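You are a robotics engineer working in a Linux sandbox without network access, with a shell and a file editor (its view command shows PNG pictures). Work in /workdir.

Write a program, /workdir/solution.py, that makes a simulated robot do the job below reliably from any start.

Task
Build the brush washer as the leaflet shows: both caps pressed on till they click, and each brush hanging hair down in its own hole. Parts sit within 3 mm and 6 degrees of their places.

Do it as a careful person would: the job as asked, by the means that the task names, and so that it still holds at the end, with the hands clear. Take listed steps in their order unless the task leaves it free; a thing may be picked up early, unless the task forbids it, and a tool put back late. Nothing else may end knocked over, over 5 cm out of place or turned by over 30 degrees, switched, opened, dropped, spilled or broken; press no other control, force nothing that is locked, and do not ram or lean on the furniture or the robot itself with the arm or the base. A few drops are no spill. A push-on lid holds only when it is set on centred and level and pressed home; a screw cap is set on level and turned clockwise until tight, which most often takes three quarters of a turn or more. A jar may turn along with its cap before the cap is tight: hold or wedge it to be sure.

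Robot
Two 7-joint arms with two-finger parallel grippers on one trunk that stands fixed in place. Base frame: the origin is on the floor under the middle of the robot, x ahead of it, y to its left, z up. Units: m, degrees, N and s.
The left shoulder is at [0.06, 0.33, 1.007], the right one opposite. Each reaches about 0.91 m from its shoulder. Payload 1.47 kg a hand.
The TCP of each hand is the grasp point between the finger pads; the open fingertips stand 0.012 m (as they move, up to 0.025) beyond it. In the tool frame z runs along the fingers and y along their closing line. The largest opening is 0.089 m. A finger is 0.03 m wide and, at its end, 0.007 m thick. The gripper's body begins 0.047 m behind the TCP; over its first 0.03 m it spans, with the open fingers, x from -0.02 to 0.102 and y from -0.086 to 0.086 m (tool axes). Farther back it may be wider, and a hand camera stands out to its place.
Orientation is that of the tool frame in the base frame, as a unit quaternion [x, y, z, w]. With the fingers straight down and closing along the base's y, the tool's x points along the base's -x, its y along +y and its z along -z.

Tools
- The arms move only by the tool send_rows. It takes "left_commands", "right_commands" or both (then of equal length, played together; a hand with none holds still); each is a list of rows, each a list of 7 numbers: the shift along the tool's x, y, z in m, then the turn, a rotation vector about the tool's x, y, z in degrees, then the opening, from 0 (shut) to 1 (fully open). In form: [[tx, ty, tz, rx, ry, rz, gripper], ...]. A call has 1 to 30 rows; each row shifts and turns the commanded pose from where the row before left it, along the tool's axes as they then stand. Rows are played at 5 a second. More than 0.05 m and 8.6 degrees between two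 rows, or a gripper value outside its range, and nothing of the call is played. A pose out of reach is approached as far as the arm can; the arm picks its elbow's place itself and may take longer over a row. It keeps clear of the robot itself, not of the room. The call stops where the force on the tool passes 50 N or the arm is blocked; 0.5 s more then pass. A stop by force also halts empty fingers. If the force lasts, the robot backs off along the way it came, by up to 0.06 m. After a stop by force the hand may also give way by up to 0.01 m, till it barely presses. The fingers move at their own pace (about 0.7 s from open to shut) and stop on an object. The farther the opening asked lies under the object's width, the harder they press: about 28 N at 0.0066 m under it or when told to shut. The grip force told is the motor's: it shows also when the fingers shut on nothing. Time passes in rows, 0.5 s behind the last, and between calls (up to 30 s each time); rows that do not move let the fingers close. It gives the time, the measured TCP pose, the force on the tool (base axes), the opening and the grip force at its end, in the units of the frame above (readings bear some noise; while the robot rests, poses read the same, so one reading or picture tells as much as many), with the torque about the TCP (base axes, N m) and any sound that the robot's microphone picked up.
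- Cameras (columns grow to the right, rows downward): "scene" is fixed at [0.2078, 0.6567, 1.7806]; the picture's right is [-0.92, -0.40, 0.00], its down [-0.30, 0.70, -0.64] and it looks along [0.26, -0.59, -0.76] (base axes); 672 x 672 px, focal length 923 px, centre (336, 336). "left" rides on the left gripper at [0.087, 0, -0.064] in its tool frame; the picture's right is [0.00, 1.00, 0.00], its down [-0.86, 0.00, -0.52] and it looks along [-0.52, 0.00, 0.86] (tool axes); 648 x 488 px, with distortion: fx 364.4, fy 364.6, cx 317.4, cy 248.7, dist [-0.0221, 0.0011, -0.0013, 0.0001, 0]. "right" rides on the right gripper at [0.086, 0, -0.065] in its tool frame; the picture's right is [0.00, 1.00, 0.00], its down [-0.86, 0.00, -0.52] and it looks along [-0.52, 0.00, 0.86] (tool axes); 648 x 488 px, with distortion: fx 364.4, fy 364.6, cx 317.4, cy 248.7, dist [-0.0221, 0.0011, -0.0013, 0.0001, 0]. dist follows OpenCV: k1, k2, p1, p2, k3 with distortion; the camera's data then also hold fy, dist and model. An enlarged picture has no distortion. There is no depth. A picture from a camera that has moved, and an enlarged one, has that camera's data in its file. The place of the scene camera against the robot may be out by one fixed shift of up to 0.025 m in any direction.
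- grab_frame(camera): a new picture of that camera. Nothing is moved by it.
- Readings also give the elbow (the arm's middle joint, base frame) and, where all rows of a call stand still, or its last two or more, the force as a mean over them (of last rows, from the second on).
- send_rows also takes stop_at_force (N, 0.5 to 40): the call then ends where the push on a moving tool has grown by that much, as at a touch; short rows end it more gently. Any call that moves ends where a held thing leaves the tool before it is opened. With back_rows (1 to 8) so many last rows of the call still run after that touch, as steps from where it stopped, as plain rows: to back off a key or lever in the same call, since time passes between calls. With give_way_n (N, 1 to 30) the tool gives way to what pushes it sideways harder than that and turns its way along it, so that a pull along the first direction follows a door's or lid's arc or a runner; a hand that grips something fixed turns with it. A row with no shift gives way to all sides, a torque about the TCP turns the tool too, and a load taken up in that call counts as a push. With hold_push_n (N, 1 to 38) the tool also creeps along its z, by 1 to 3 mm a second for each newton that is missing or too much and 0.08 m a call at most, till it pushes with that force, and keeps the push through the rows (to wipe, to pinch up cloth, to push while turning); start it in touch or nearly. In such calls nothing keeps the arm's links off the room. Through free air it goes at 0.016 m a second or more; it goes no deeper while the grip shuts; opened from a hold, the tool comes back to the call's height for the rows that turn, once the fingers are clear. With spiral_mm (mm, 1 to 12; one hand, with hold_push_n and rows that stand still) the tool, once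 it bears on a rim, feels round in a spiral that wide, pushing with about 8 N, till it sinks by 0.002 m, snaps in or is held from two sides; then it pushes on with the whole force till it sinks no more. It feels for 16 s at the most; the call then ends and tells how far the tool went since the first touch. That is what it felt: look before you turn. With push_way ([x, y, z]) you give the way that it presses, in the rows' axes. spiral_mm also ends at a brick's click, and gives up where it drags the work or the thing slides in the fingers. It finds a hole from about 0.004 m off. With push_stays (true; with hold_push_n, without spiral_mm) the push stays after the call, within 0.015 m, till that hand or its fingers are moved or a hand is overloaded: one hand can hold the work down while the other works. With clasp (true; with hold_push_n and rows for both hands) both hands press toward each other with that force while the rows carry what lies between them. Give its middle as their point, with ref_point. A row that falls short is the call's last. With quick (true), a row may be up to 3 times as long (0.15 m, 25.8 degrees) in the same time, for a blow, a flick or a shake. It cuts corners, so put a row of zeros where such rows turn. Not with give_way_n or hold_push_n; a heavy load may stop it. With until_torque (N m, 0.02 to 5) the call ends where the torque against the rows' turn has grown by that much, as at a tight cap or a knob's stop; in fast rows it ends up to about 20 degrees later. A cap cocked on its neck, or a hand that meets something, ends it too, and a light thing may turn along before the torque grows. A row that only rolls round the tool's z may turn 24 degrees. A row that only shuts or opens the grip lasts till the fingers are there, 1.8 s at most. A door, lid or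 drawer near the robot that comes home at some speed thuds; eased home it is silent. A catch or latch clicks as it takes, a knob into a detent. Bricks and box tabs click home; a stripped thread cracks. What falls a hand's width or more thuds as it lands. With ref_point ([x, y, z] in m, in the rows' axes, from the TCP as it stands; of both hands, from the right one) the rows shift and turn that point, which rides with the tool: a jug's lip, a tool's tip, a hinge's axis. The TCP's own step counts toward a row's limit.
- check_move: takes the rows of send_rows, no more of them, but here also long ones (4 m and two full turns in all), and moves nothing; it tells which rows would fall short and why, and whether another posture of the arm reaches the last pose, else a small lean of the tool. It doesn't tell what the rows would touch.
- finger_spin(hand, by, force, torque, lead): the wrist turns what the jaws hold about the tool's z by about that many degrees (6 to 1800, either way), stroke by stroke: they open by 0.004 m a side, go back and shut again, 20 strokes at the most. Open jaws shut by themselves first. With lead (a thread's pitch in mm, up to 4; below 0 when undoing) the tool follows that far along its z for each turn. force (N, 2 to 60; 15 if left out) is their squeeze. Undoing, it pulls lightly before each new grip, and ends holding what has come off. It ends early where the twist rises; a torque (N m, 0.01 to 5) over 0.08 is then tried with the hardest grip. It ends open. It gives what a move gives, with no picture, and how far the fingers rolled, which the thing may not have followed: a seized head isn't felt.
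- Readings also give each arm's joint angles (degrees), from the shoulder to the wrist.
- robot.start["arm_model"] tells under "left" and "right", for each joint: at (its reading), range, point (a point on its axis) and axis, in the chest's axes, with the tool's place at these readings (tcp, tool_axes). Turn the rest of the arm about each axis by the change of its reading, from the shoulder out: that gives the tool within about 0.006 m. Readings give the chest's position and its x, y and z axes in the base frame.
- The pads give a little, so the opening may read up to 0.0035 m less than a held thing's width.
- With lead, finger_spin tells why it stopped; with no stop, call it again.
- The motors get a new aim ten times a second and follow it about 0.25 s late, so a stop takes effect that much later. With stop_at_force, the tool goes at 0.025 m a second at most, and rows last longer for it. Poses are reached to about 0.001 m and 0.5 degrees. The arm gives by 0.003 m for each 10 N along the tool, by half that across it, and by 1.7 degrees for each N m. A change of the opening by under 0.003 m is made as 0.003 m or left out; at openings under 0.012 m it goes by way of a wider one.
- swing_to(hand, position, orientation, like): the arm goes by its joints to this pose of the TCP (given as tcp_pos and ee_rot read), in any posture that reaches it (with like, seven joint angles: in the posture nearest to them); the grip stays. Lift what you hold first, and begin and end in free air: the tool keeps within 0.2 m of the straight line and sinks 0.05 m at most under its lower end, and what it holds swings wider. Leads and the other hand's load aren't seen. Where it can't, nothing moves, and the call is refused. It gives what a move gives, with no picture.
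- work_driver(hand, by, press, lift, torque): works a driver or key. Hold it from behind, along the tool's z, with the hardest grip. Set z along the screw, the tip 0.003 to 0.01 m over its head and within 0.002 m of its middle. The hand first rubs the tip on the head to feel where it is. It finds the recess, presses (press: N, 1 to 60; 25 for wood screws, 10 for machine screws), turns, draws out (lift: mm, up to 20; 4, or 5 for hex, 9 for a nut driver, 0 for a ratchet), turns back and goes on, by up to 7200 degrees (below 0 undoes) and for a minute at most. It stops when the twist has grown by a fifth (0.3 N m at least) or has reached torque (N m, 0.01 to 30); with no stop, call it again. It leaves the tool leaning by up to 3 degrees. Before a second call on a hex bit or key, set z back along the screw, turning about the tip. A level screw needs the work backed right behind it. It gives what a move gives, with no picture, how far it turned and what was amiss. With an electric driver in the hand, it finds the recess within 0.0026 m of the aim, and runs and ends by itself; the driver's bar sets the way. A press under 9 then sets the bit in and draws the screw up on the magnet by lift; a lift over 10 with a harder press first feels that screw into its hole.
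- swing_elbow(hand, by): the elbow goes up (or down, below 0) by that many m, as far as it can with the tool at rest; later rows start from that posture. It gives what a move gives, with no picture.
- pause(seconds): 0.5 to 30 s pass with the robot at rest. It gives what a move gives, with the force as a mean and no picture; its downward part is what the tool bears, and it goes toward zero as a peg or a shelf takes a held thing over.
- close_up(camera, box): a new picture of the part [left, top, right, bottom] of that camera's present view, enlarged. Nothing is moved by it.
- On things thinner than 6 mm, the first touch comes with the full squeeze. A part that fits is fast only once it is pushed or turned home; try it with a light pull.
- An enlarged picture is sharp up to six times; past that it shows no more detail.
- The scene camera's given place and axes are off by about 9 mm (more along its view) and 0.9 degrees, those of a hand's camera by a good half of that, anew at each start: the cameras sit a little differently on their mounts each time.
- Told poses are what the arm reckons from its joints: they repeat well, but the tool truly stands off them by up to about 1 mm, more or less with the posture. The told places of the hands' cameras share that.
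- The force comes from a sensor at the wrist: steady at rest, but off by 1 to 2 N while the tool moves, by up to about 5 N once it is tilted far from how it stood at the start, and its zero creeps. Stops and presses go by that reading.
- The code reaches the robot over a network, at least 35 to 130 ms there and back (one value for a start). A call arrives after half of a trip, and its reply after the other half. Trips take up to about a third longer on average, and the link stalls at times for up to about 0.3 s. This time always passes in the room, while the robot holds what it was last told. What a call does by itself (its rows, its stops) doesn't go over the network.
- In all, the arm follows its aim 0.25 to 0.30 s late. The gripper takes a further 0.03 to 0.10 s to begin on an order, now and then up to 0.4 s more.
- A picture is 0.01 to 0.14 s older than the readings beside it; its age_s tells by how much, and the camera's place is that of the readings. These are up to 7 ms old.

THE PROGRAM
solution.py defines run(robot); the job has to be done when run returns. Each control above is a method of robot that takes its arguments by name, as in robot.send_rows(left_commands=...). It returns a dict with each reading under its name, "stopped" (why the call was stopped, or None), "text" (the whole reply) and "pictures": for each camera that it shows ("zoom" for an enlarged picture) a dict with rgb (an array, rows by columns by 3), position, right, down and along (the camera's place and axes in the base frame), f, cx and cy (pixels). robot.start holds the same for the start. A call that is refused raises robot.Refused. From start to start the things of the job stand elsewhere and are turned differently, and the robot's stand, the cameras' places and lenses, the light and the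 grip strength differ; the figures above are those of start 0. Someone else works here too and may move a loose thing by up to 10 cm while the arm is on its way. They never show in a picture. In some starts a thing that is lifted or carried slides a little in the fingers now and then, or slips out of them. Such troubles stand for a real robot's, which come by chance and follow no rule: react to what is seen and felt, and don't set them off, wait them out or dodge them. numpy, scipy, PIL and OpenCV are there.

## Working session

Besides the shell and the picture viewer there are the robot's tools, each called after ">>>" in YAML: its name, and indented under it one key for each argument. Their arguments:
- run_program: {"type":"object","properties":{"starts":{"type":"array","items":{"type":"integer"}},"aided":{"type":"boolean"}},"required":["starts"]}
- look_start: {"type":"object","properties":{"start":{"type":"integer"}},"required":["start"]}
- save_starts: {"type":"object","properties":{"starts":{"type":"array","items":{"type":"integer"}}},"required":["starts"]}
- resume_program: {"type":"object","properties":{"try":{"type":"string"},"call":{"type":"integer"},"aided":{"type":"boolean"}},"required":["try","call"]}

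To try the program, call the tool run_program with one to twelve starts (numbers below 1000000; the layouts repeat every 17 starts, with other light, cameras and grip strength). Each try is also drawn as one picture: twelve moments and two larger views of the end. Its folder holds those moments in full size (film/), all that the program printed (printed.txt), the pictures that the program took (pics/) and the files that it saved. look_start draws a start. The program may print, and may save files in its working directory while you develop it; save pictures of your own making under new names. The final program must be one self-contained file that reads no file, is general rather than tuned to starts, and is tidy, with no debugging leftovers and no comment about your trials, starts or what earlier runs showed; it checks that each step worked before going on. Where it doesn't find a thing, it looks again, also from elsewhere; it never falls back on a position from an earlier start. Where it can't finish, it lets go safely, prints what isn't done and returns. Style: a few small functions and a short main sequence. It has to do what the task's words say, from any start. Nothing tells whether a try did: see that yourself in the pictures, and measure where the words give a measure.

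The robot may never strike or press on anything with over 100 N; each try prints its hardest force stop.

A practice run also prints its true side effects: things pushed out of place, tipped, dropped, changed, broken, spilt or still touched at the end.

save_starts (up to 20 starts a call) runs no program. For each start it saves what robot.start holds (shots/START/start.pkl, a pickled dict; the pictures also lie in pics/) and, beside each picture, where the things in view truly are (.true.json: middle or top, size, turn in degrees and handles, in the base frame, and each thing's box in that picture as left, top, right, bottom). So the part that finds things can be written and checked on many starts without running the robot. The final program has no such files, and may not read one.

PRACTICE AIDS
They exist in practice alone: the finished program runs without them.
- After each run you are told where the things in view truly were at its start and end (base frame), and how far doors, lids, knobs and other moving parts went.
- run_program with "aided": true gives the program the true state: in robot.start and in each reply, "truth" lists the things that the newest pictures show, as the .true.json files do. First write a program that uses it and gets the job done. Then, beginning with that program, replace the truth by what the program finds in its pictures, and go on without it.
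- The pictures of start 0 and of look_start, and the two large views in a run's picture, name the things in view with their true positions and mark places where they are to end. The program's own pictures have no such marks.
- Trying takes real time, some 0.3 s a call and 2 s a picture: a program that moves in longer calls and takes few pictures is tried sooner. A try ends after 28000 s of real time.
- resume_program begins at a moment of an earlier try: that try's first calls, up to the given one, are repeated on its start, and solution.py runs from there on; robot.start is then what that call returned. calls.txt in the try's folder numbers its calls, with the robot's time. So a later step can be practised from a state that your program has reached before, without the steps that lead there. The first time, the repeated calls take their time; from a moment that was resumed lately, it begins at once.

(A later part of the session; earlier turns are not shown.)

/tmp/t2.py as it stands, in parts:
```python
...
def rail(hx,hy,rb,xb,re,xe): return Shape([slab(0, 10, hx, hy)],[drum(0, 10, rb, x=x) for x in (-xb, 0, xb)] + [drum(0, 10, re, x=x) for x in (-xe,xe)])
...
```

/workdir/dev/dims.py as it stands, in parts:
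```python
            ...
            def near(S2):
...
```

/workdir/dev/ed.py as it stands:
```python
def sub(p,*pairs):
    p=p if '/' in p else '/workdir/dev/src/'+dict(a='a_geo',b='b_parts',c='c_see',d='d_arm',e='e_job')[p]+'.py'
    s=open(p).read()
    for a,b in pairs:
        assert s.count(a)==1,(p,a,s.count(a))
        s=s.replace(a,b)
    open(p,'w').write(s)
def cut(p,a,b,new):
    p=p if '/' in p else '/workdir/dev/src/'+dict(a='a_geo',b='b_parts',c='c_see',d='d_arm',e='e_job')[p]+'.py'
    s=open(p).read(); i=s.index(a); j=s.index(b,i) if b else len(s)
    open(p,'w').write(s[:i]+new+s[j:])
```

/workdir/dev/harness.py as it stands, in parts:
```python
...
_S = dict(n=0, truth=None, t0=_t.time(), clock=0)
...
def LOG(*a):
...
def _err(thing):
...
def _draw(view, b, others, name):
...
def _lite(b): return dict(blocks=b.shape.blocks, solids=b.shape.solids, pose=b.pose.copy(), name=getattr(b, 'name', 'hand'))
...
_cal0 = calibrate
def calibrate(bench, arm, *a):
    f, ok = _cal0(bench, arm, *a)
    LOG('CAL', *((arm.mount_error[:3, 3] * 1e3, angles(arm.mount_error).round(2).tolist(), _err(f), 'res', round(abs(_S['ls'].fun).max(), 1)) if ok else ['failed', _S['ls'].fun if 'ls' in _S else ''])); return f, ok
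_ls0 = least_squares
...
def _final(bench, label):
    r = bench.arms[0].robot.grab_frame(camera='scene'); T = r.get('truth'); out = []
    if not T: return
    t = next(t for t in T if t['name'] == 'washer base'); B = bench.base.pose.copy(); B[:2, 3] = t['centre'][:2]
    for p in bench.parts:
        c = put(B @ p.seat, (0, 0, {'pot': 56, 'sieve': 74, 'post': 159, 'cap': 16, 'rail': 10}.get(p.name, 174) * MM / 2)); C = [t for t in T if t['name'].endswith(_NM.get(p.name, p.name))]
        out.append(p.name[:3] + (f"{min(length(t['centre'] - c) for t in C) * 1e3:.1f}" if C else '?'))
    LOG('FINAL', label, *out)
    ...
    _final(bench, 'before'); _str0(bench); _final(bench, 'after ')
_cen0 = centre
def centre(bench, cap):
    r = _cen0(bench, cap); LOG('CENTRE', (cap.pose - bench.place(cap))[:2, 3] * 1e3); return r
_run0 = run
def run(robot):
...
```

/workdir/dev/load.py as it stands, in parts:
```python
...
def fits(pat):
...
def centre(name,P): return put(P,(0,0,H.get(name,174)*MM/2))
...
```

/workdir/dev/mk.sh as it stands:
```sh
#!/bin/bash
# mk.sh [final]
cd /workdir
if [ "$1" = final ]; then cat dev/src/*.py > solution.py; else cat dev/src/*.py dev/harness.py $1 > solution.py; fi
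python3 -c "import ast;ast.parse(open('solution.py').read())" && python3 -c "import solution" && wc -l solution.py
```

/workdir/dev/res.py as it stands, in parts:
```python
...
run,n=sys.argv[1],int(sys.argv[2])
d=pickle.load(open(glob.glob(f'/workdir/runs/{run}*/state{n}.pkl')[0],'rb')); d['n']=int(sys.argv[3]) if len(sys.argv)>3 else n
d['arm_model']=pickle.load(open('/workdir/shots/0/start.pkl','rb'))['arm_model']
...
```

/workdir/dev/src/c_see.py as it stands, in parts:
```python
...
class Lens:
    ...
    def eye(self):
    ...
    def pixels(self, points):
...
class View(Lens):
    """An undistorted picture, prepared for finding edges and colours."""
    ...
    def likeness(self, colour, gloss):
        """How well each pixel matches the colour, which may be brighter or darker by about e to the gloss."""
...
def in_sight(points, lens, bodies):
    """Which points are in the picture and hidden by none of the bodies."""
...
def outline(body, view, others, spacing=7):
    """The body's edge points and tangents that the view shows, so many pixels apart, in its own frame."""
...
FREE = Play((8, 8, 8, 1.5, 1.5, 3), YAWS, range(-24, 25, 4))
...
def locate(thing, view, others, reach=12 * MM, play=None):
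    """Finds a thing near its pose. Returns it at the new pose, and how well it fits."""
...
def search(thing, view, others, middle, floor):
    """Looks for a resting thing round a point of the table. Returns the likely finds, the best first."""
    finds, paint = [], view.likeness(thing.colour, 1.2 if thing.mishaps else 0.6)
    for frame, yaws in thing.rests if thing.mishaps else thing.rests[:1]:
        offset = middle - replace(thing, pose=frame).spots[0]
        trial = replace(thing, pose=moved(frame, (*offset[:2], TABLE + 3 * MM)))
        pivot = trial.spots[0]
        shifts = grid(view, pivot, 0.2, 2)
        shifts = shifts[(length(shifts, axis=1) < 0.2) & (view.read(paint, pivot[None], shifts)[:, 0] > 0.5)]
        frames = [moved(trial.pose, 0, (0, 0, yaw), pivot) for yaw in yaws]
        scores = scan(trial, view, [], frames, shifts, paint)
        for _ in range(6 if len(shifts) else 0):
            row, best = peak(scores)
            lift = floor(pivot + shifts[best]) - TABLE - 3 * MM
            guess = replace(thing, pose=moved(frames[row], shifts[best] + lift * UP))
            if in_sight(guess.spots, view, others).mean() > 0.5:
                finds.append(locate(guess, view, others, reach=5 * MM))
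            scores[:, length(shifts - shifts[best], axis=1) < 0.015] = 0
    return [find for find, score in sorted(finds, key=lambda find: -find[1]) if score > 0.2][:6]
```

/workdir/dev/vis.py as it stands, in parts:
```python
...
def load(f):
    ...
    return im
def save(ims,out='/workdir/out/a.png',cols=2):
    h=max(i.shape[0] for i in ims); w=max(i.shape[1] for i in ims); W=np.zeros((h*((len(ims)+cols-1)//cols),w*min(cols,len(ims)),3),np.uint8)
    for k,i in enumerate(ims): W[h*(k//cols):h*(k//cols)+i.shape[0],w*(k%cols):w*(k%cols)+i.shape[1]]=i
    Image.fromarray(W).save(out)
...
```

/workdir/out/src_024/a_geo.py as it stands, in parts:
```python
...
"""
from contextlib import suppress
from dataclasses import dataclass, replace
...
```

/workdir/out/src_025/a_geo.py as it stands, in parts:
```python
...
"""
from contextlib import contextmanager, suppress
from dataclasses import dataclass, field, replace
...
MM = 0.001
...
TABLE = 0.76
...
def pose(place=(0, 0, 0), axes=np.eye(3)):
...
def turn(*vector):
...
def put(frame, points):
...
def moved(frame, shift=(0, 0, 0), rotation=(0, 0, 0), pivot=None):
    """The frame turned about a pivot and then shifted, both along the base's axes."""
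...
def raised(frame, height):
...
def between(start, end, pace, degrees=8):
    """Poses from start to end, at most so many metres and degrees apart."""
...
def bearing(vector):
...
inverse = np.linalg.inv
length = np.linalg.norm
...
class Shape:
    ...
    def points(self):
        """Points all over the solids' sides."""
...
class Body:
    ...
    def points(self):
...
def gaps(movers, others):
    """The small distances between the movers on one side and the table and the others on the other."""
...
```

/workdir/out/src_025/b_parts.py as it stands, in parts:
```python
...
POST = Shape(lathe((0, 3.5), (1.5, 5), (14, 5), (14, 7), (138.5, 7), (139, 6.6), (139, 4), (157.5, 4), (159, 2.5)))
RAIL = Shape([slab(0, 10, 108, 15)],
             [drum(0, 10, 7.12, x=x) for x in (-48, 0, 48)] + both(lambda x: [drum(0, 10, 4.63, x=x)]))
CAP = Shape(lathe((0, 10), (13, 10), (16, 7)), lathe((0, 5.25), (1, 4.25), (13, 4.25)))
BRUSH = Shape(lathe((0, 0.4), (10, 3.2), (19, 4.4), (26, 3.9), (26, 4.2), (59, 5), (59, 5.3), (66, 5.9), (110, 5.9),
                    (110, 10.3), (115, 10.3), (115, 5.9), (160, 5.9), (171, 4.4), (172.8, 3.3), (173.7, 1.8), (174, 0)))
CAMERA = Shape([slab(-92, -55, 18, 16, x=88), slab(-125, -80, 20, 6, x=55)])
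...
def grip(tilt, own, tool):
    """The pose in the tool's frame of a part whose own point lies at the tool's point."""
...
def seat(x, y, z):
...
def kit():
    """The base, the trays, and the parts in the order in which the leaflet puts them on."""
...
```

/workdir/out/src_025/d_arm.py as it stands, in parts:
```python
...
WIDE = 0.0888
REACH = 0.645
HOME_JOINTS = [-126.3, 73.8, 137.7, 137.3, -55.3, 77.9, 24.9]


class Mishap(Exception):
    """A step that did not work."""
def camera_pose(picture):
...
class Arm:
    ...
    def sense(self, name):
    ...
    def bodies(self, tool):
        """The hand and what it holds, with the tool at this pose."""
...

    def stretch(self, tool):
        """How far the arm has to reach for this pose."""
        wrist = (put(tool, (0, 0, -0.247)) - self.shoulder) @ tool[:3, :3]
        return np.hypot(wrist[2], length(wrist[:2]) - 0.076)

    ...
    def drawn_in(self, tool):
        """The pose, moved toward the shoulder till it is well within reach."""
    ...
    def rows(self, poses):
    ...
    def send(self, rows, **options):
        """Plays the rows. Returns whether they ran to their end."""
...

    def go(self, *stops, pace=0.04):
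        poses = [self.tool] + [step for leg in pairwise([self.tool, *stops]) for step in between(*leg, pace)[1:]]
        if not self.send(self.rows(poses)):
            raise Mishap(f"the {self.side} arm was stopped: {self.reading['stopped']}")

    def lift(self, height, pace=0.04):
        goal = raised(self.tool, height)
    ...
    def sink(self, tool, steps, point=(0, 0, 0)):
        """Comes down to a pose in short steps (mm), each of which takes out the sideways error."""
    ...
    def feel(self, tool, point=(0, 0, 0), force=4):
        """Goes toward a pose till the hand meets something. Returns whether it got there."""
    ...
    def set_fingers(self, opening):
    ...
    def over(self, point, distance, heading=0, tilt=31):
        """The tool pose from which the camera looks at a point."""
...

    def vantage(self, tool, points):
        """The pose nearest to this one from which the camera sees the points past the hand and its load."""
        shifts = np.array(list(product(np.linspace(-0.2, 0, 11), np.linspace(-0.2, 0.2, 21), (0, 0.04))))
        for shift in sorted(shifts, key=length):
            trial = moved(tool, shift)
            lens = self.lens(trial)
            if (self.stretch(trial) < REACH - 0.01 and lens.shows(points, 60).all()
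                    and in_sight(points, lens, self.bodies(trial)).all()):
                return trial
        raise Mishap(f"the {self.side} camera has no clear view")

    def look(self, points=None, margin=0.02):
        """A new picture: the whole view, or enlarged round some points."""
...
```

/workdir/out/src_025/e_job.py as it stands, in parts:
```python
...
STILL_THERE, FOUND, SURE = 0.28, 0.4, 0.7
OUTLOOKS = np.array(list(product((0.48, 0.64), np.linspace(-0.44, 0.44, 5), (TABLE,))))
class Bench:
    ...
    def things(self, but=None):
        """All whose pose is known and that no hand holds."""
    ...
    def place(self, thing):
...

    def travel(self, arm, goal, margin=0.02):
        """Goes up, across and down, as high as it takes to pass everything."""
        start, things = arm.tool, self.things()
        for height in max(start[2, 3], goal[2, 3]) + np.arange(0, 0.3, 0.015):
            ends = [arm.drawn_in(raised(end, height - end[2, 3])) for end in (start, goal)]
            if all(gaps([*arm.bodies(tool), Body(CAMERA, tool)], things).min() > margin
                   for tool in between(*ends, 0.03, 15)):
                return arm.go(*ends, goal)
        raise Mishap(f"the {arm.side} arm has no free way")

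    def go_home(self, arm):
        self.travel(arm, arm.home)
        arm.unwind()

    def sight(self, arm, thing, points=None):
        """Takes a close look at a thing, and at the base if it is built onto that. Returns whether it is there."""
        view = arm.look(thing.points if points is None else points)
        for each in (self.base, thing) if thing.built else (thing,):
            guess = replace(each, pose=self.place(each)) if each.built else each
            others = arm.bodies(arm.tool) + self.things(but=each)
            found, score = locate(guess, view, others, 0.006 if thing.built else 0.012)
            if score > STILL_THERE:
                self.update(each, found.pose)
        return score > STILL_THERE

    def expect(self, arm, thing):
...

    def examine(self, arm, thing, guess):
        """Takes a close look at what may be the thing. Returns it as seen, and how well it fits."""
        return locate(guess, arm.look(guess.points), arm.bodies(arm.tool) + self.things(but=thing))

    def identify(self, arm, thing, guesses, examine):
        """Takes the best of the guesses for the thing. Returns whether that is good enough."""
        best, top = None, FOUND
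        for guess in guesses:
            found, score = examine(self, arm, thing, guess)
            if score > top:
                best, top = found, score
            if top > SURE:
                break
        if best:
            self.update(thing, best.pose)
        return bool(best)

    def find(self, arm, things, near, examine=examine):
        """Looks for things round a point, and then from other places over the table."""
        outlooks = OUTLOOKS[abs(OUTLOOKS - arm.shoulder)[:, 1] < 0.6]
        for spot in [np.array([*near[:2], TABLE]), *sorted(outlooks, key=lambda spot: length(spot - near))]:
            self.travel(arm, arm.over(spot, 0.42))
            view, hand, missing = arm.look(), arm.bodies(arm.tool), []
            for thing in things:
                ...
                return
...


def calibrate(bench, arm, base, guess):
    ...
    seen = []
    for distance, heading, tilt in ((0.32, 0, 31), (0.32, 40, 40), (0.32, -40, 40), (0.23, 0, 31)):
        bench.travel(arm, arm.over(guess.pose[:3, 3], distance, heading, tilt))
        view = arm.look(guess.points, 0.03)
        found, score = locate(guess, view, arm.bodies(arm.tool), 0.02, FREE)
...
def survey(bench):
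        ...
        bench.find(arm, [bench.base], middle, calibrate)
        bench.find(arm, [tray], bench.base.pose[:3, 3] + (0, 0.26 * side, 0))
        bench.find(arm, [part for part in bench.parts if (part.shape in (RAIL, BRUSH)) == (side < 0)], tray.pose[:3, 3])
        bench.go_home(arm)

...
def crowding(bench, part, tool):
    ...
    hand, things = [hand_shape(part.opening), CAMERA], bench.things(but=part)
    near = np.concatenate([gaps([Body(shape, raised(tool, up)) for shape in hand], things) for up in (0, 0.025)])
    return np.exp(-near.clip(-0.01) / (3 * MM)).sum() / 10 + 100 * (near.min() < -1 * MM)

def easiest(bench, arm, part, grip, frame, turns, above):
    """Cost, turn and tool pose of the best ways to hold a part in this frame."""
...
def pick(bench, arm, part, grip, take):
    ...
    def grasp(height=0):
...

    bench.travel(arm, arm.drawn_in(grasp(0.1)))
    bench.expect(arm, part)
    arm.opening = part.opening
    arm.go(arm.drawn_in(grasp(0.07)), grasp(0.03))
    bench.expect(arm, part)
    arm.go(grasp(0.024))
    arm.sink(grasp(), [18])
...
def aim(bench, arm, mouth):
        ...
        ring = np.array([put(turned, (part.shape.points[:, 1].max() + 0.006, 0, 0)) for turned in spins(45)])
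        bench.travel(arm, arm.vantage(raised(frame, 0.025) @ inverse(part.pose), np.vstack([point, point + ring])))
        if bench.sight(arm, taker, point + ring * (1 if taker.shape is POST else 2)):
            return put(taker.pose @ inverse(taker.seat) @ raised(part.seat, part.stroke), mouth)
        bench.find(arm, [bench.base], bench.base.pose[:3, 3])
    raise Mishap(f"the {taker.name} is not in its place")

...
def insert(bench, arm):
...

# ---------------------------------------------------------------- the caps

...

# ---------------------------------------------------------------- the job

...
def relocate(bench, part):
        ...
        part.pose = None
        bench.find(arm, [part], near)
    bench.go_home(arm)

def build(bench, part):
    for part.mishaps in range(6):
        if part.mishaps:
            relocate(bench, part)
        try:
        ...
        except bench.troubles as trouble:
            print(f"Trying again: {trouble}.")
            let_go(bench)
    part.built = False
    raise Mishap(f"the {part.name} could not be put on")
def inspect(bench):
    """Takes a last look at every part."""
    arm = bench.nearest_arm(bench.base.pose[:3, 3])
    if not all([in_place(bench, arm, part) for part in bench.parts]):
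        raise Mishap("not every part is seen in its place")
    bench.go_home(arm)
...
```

```bash
cd /workdir/dev; cat > t17.py <<'EOF'
"""offline fallen search: t17.py RUN STATE picno part_index side x y"""
from load import *
import json,time
from PIL import Image
run,state,pic,idx,side=sys.argv[1:6]; d=glob.glob(f'/workdir/runs/{run}*/')[0]
st=pickle.load(open(d+f'state{state}.pkl','rb')); base,trays,parts=kit()
for t,(p,s,b) in zip((base,*trays,*parts),st['things']): t.pose,t.seat,t.built=p,s,b
P=json.load(open(d+f'pics/{pic}_zoom.json')); P['rgb']=np.array(Image.open(d+f'pics/{pic}_zoom.png').convert('RGB'))
v=View(P,camera_pose(P)@st['arms'][int(side)][1]); v.rgb=P['rgb']
part=parts[int(idx)]; part.mishaps=1; part.pose=None
B=Bench.__new__(Bench); B.base,B.trays,B.parts,B.arms=base,trays,parts,[]
others=B.things()
t=time.time(); F=search(part,v,others,np.array([*v.eye[:2],TABLE]),B.floor); print(time.time()-t)
im=v.rgb.copy()
for i,f in enumerate(F):
    g,s=locate(f,v,others,.005); print(i,centre(f.name,f.pose)*1e3,round(f.pose[2,2],2),round(s,2))
    for p in v.pixels(put(f.pose,outline(f,v,others,3)[0])): cv2.circle(im,tuple(p.astype(int).tolist()),0,(255,0,0) if i else (0,255,0))
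cv2.imwrite('/workdir/out/a.png',np.hstack([im[...,::-1],np.dstack([(v.likeness(part.colour,1.2)*255).astype(np.uint8)]*3)]))
EOF
python3 t17.py 025_start112 161 214 2 1
```

```text
0.9990925788879395
0 [543.6 -41.7 853.8] 0.99 0.54
1 [ 603.3 -191.5  771. ] 0.0 0.37
2 [ 511.6 -131.3  779. ] -0.0 0.39
3 [ 514.1 -150.9  771. ] -0.0 0.36
4 [ 770.2 -166.6  841.5] 1.0 0.28
5 [ 766.5 -120.5  841.6] 1.0 0.32
```

View /workdir/out/a.png

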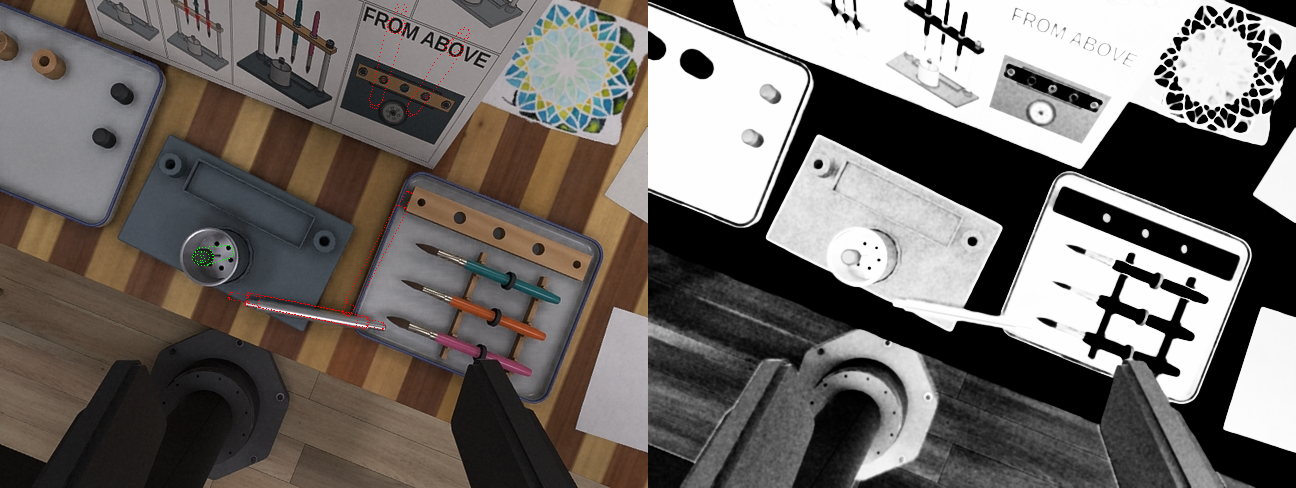

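```bash
cd /workdir; python3 - <<'EOF'
import sys; sys.path.insert(0,'/workdir/dev')
from ed import *
sub('c',('''    return [find for find, score in sorted(finds, key=lambda find: -find[1]) if score > 0.2][:6]''','''    return [find for find, score in sorted(finds, key=lambda find: -find[1]) if score > 0.2][:10]'''))
sub('d',
('''REACH = 0.645
''','''REACH = 0.645
ABOVE_ALL = TABLE + 0.27
'''),
('''    def go(self, *stops, pace=0.04):
        poses = [self.tool] + [step for leg in pairwise([self.tool, *stops]) for step in between(*leg, pace)[1:]]
        if not self.send(self.rows(poses)):
''','''    def go(self, *stops, pace=0.04):
        """Goes through the poses; on a long way down toward the table, slowly and ready to stop at a touch."""
        poses = [self.tool] + [step for leg in pairwise([self.tool, *stops]) for step in between(*leg, pace)[1:]]
        guard = {"stop_at_force": 12} if stops[-1][2, 3] < min(self.tool[2, 3] - 0.016, ABOVE_ALL) else {}
        if not self.send(self.rows(poses), **guard):
'''),
('''    def stretch(self, tool):''','''    def room(self, tool, things):
        """How far the hand and its load are from the things, with the tool at this pose."""
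        return gaps([*self.bodies(tool), Body(CAMERA, tool)], things).min()

    def stretch(self, tool):'''),
('''    def vantage(self, tool, points):
        """The pose nearest to this one from which the camera sees the points past the hand and its load."""
''','''    def vantage(self, tool, points, things):
        """The free pose nearest to this one from which the camera sees the points past the hand and its load."""
'''),
('''        for shift in sorted(shifts, key=length):''','''        for shift in sorted(shifts, key=lambda shift: length(shift * (2, 1, 1))):'''),
('''                    and in_sight(points, lens, self.bodies(trial)).all()):''','''                    and in_sight(points, lens, self.bodies(trial)).all() and self.room(trial, things) > 0.008):'''))

cut('e','    def travel(','    def go_home','''    def covers(self, arm, thing):
        """All that may hide a thing from this arm's camera."""
        return arm.bodies(arm.tool) + self.things(but=thing)

    def travel(self, arm, goal, margin=0.02):
        """Goes up, across and down, as high as it takes to pass everything."""
        start, things = arm.tool, self.things()
        for height in max(start[2, 3], goal[2, 3]) + np.arange(0, 0.3, 0.015):
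            ends = [arm.drawn_in(raised(end, height - end[2, 3])) for end in (start, goal)]
            if all(arm.room(tool, things) > margin for tool in between(*ends, 0.03, 15)):
                if min(arm.room(tool, things) for tool in between(ends[1], goal, 0.01)) < -1 * MM:
                    break
                arm.go(*ends)
                return arm.go(goal)
        raise Mishap(f"the {arm.side} arm has no free way")

''')
sub('e',
('''            others = arm.bodies(arm.tool) + self.things(but=each)
            found, score = locate(guess, view, others, 0.006 if thing.built else 0.012)
''','''            found, score = locate(guess, view, self.covers(arm, each), 0.006 if thing.built else 0.012)
'''))
cut('e','    def examine(','    def identify','')
cut('e','    def find(','def calibrate','''    def find(self, arm, things, near, examine):
        """Looks for things round a point, and then from other places over the table."""
        outlooks = OUTLOOKS[abs(OUTLOOKS - arm.shoulder)[:, 1] < 0.6]
        for spot in [np.array([*near[:2], TABLE]), *sorted(outlooks, key=lambda spot: length(spot - near))]:
            self.travel(arm, arm.over(spot, 0.42))
            view, hand, missing = arm.look(), arm.bodies(arm.tool), []
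            for thing in things:
                floor = self.floor if isinstance(thing, Part) else lambda point: TABLE
                guesses = search(thing, view, hand + self.things(but=thing), spot, floor)
                if not self.identify(arm, thing, guesses, examine):
                    missing.append(thing)
            things = missing
            if not things:
                return
        raise Mishap(f"the {things[0].name} is nowhere to be seen")


def examine_resting(bench, arm, thing, guess):
    """Takes a close look at what may be the thing. Returns it as seen, and how well it fits."""
    return locate(guess, arm.look(guess.points), bench.covers(arm, thing))


def examine_fallen(bench, arm, thing, guess):
    """The same for a thing that may lie askew or on something; where in doubt, looks from two more sides."""
    outlook, first = arm.tool, (arm.look(guess.points, 0.04), bench.covers(arm, thing))
    found, score = locate(guess, *first)
    if score > SURE:
        return found, score
    found, score = locate(guess, *first, 0.02, FREE)
    if score < FOUND:
        return found, score
    views = [first]
    for heading in (-50, 50):
        bench.travel(arm, arm.over(found.points.mean(0), 0.4, heading, 55))
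        views.append((arm.look(found.points, 0.08), bench.covers(arm, thing)))
    bench.travel(arm, outlook)
    return triangulate(found, views)


''')
sub('e',
('''    for distance, heading, tilt in ((0.32, 0, 31), (0.32, 40, 40), (0.32, -40, 40), (0.23, 0, 31)):
        bench.travel(arm, arm.over(guess.pose[:3, 3], distance, heading, tilt))
''','''    for aside, *angle in ((0.1, 0.32), (-0.1, 0.32), (0, 0.32, 40, 40), (0, 0.32, -40, 40), (0, 0.23)):
        bench.travel(arm, arm.over(guess.pose[:3, 3] + (0, aside, 0), *angle))
'''),
('''        bench.find(arm, [tray], bench.base.pose[:3, 3] + (0, 0.26 * side, 0))
        bench.find(arm, [part for part in bench.parts if (part.shape in (RAIL, BRUSH)) == (side < 0)], tray.pose[:3, 3])
''','''        bench.find(arm, [tray], bench.base.pose[:3, 3] + (0, 0.26 * side, 0), examine_resting)
        parts = [part for part in bench.parts if (part.shape in (RAIL, BRUSH)) == (side < 0)]
        bench.find(arm, parts, tray.pose[:3, 3], examine_resting)
'''),
('''    near = np.concatenate([gaps([Body(shape, raised(tool, up)) for shape in hand], things) for up in (0, 0.025)])
''','''    near = gaps([Body(shape, raised(tool, up)) for shape in hand for up in (0, 0.025, 0.05, 0.075, 0.1)], things)
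'''),
('''    bench.travel(arm, arm.drawn_in(grasp(0.1)))
    bench.expect(arm, part)
    arm.opening = part.opening
''','''    arm.opening = part.opening
    bench.travel(arm, arm.drawn_in(grasp(0.1)))
    bench.expect(arm, part)
'''),
('''        bench.travel(arm, arm.vantage(raised(frame, 0.025) @ inverse(part.pose), np.vstack([point, point + ring])))
''','''        above = raised(frame, 0.025) @ inverse(part.pose)
        bench.travel(arm, arm.vantage(above, np.vstack([point, point + ring]), bench.things()))
'''),
('''        bench.find(arm, [bench.base], bench.base.pose[:3, 3])
''','''        bench.find(arm, [bench.base], bench.base.pose[:3, 3], examine_resting)
'''))
cut('e','# ---------------------------------------------------------------- the caps','# ---------------------------------------------------------------- the job','''# ---------------------------------------------------------------- pressing the caps and righting the posts

POKES = [grip(tilt, (0, 0, 16), (-15, 0, 25)) for tilt in (33, 45)]
RAIL_ENDS = [grip(32, (-72, 0, 2), (-14, 0, 24.4))]


def best_hold(bench, part, grips):
    """The arm that gets at a built part most easily in one of these grips, and the tool's pose in the part's frame."""
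    ways = [(cost, arm, tool) for arm, grip in product(bench.arms, grips)
            for cost, _, tool in easiest(bench, arm, part, grip, part.pose, part.symmetry, 0.06)]
    if not ways:
        raise Mishap(f"no hand can reach the {part.name}")
    _, arm, tool = min(ways, key=itemgetter(0))
    return arm, inverse(part.pose) @ tool


def push_till_click(arm):
    """Pushes down harder and harder, and eases off again. Returns whether a click was heard."""
    for _ in range(16):
        arm.lift(-0.004)
        clicked = "snap" in arm.reading["text"] or "click" in arm.reading["text"]
        if clicked or arm.sense("force")[2] > 42:
            break
    for _ in range(8):
        if arm.sense("force")[2] > 4:
            arm.lift(min(arm.sense("force")[2] / 1200, 0.012))
    return clicked


def press_home(bench, cap):
    """Presses a cap on with the shut fingertips."""
    arm, hold = best_hold(bench, cap, POKES)
    guess, arm.opening = cap.pose, cap.opening
    bench.travel(arm, raised(guess @ hold, 0.06))
    bench.expect(arm, cap)
    tool = moved(guess @ hold, (cap.pose - guess)[:3, 3])
    arm.set_fingers(0)
    arm.go(raised(tool, 0.02))
    arm.sink(tool, [10])
    arm.feel(raised(tool, -0.004))
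    clicked = push_till_click(arm)
    arm.lift(0.06)
    arm.set_fingers(WIDE)
    bench.go_home(arm)
    if not clicked:
        raise Mishap("the cap does not click")


def lean(bench, arm, cap):
    """Looks at a cap from above. Returns how far it is from its place."""
    bench.travel(arm, arm.over(cap.pose[:3, 3], 0.24))
    bench.expect(arm, cap)
    return (cap.pose - bench.place(cap))[:3, 3]


def reseat(bench, arm, rail, hold, offset):
    """Lifts the rail a little, so that the posts hang from it, and sets it down right over its place."""
    bench.travel(arm, arm.over(bench.base.pose[:3, 3], 0.4))
    bench.expect(arm, bench.base)
    goal, arm.opening = bench.place(rail) @ hold, rail.opening + 0.004
    start = moved(goal, offset)
    bench.travel(arm, raised(start, 0.03), margin=0.005)
    arm.sink(start, (14, 5))
    arm.feel(start)
    arm.set_fingers(0)
    arm.feel(raised(arm.tool, 0.004))
    for _ in range(2):
        arm.go(raised(goal, 0.004))
    arm.feel(goal)
    arm.set_fingers(rail.opening + 0.004)
    arm.lift(0.06)
    arm.set_fingers(WIDE)


def straighten(bench):
    """The posts have play in their sockets; sees to it that they stand upright."""
    rail, *caps = [part for part in bench.parts if part.shape in (RAIL, CAP)]
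    rail.pose = bench.place(rail)
    arm, hold = best_hold(bench, rail, RAIL_ENDS)
    for _ in range(6):
        offsets = [lean(bench, arm, cap) for cap in caps]
        if length(offsets, axis=1).max() < 1.5 * MM:
            break
        reseat(bench, arm, rail, hold, np.mean(offsets, axis=0))
    bench.go_home(arm)


''')
sub('e',
('''        bench.find(arm, [part], near)
''','''        bench.find(arm, [part], near, examine_fallen)
'''),
('''    for part.mishaps in range(6):
        if part.mishaps:
''','''    """Puts a part on; after a mishap, finds it anew and tries again."""
    while part.mishaps < 6:
        if part.mishaps:
'''),
('''            print(f"Trying again: {trouble}.")
''','''            print(f"Trying again: {trouble}.")
            part.mishaps += 1
'''),
('''    """Takes a last look at every part."""''','''    """Takes a last look at the parts; the caps vouch for the rail and the posts beneath them."""'''),
('''for part in bench.parts]):
        raise Mishap("not every''','''for part in bench.parts if part.shape not in (POST, RAIL)]):
        raise Mishap("not every'''))
sub('a',('from contextlib import contextmanager, suppress','from contextlib import suppress'))
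cut('/workdir/dev/harness.py','_cen0 = centre','_run0 = run','''_lean0 = lean
def lean(bench, arm, cap):
    r = _lean0(bench, arm, cap); T = _S['truth'] or []; b = [t for t in T if t['name'] == 'washer base']; c = [t for t in T if t['name'] == 'post cap']
    LOG('LEAN', arm.side, r[:2] * 1e3, f'{length(r) * 1e3:.1f}', *([(min(c, key=lambda t: length(t['centre'] - cap.pose[:3, 3]))['centre'] - put(pose(b[0]['centre'], _S['yaw']), cap.seat[:3, 3]))[:2] * 1e3] if b and c and 'yaw' in _S else [])); return r
_van0 = Arm.vantage
def _van(s, tool, *a): r = _van0(s, tool, *a); LOG('VANT', s.load.name, (r - tool)[:3, 3] * 1e3); return r
Arm.vantage = _van
_tri0 = triangulate
def triangulate(thing, views):
    t = _t.time(); f, score = _tri0(thing, views); LOG('TRI', thing.name, f'{score:.2f}', 'at', f.pose[:3, 3] * 1e3, 'axis', f.pose[:3, 2].round(2).tolist(), _err(f), f'{_t.time() - t:.1f}s')
    for i, (v, o) in enumerate(views): _draw(v, f, o, f"{_S['n']:03d} tri{i}")
    with open('tris.pkl', 'ab') as h: _pk.dump(dict(n=_S['n'], thing=_lite(thing), truth=_S['truth'], views=[dict(pic=dict(v.picture, rgb=cv2.imencode('.png', v.rgb)[1]), camera=v.camera, others=[_lite(x) for x in o]) for v, o in views]), h)
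    return f, score
''')
sub('/workdir/dev/harness.py',
("""    LOG('CAL', *((""","""    if ok: _S['yaws'] = _S.get('yaws', []) + [bearing(f.pose[:, 0])]; _S['yaw'] = turn(0, 0, np.mean(_S['yaws']))
    LOG('CAL', f'yaw {bearing(f.pose[:, 0]):.2f}', *(("""),
("B = bench.base.pose.copy(); B[:2, 3] = t['centre'][:2]","B = bench.base.pose.copy(); B[:2, 3] = t['centre'][:2]; B[:3, :3] = _S.get('yaw', B[:3, :3])"))
EOF
dev/mk.sh; awk 'length>120{print FILENAME": "FNR}' dev/src/*.py; cat dev/t11.py
```

```text
1275 solution.py
"""offline plan feasibility for all layouts"""
exec(open('/workdir/dev/vis.py').read())
NM={'washer base':'base','rinsing pot':'pot','pot sieve':'sieve','washer post':'post','post cap':'cap','brush rail':'rail'}
def world(s):
    st=pickle.load(open(f'/workdir/shots/{s}/start.pkl','rb'))
    class R: start=st; Refused=KeyError
    bench=Bench(R); T=json.load(open(f'/workdir/shots/{s}/pics/000_scene.true.json')); T=T if isinstance(T,list) else T['things']
    for t in T:
        n=NM.get(t['name'],t['name'])
        for th in (bench.base,*bench.parts):
            if th.name==n and th.pose is None: th.pose=tpose(t); break
    return bench
Arm.can_pass=lambda s,*a:True
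if __name__=='__main__':
  for s in (map(int,sys.argv[1:]) if sys.argv[1:] else range(17)):
    bench=world(s); out=[]
    if any(p.pose is None for p in bench.parts): print(s,'missing',[p.name for p in bench.parts if p.pose is None])
    rail=bench.parts[4]; pot=bench.parts[0]
    if rail.pose is not None:
        y=bearing(rail.pose[:,0]); bench.trays[1].pose=pose((*put(rail.pose,(0,-.065,0))[:2],TABLE),turn(0,0,y))
    if pot.pose is not None:
        y=bearing(pot.pose[:,0]); bench.trays[0].pose=pose((*put(pot.pose,(.061,.041,0))[:2],TABLE),turn(0,0,y))
    for part in bench.parts:
        if part.pose is not None:
            try:
                arm,gr,take=plan(bench,part)[:3]; A,B=part.pose@take@inverse(gr),bench.place(part)@inverse(gr)
                out.append(f"{part.name[:4]} {arm.side[0]}{[i for i,g in enumerate(part.grips) if g is gr][0]} {arm.stretch(A):.2f}/{arm.stretch(B):.2f} c{crowding(bench,part,A):.0f}/{crowding(bench,part,B):.0f}".replace('0.','.'))
            except Mishap as m: out.append('**'+str(m))
        part.built,part.pose=True,bench.place(part)
    print(s,'|'.join(out),flush=True)
```

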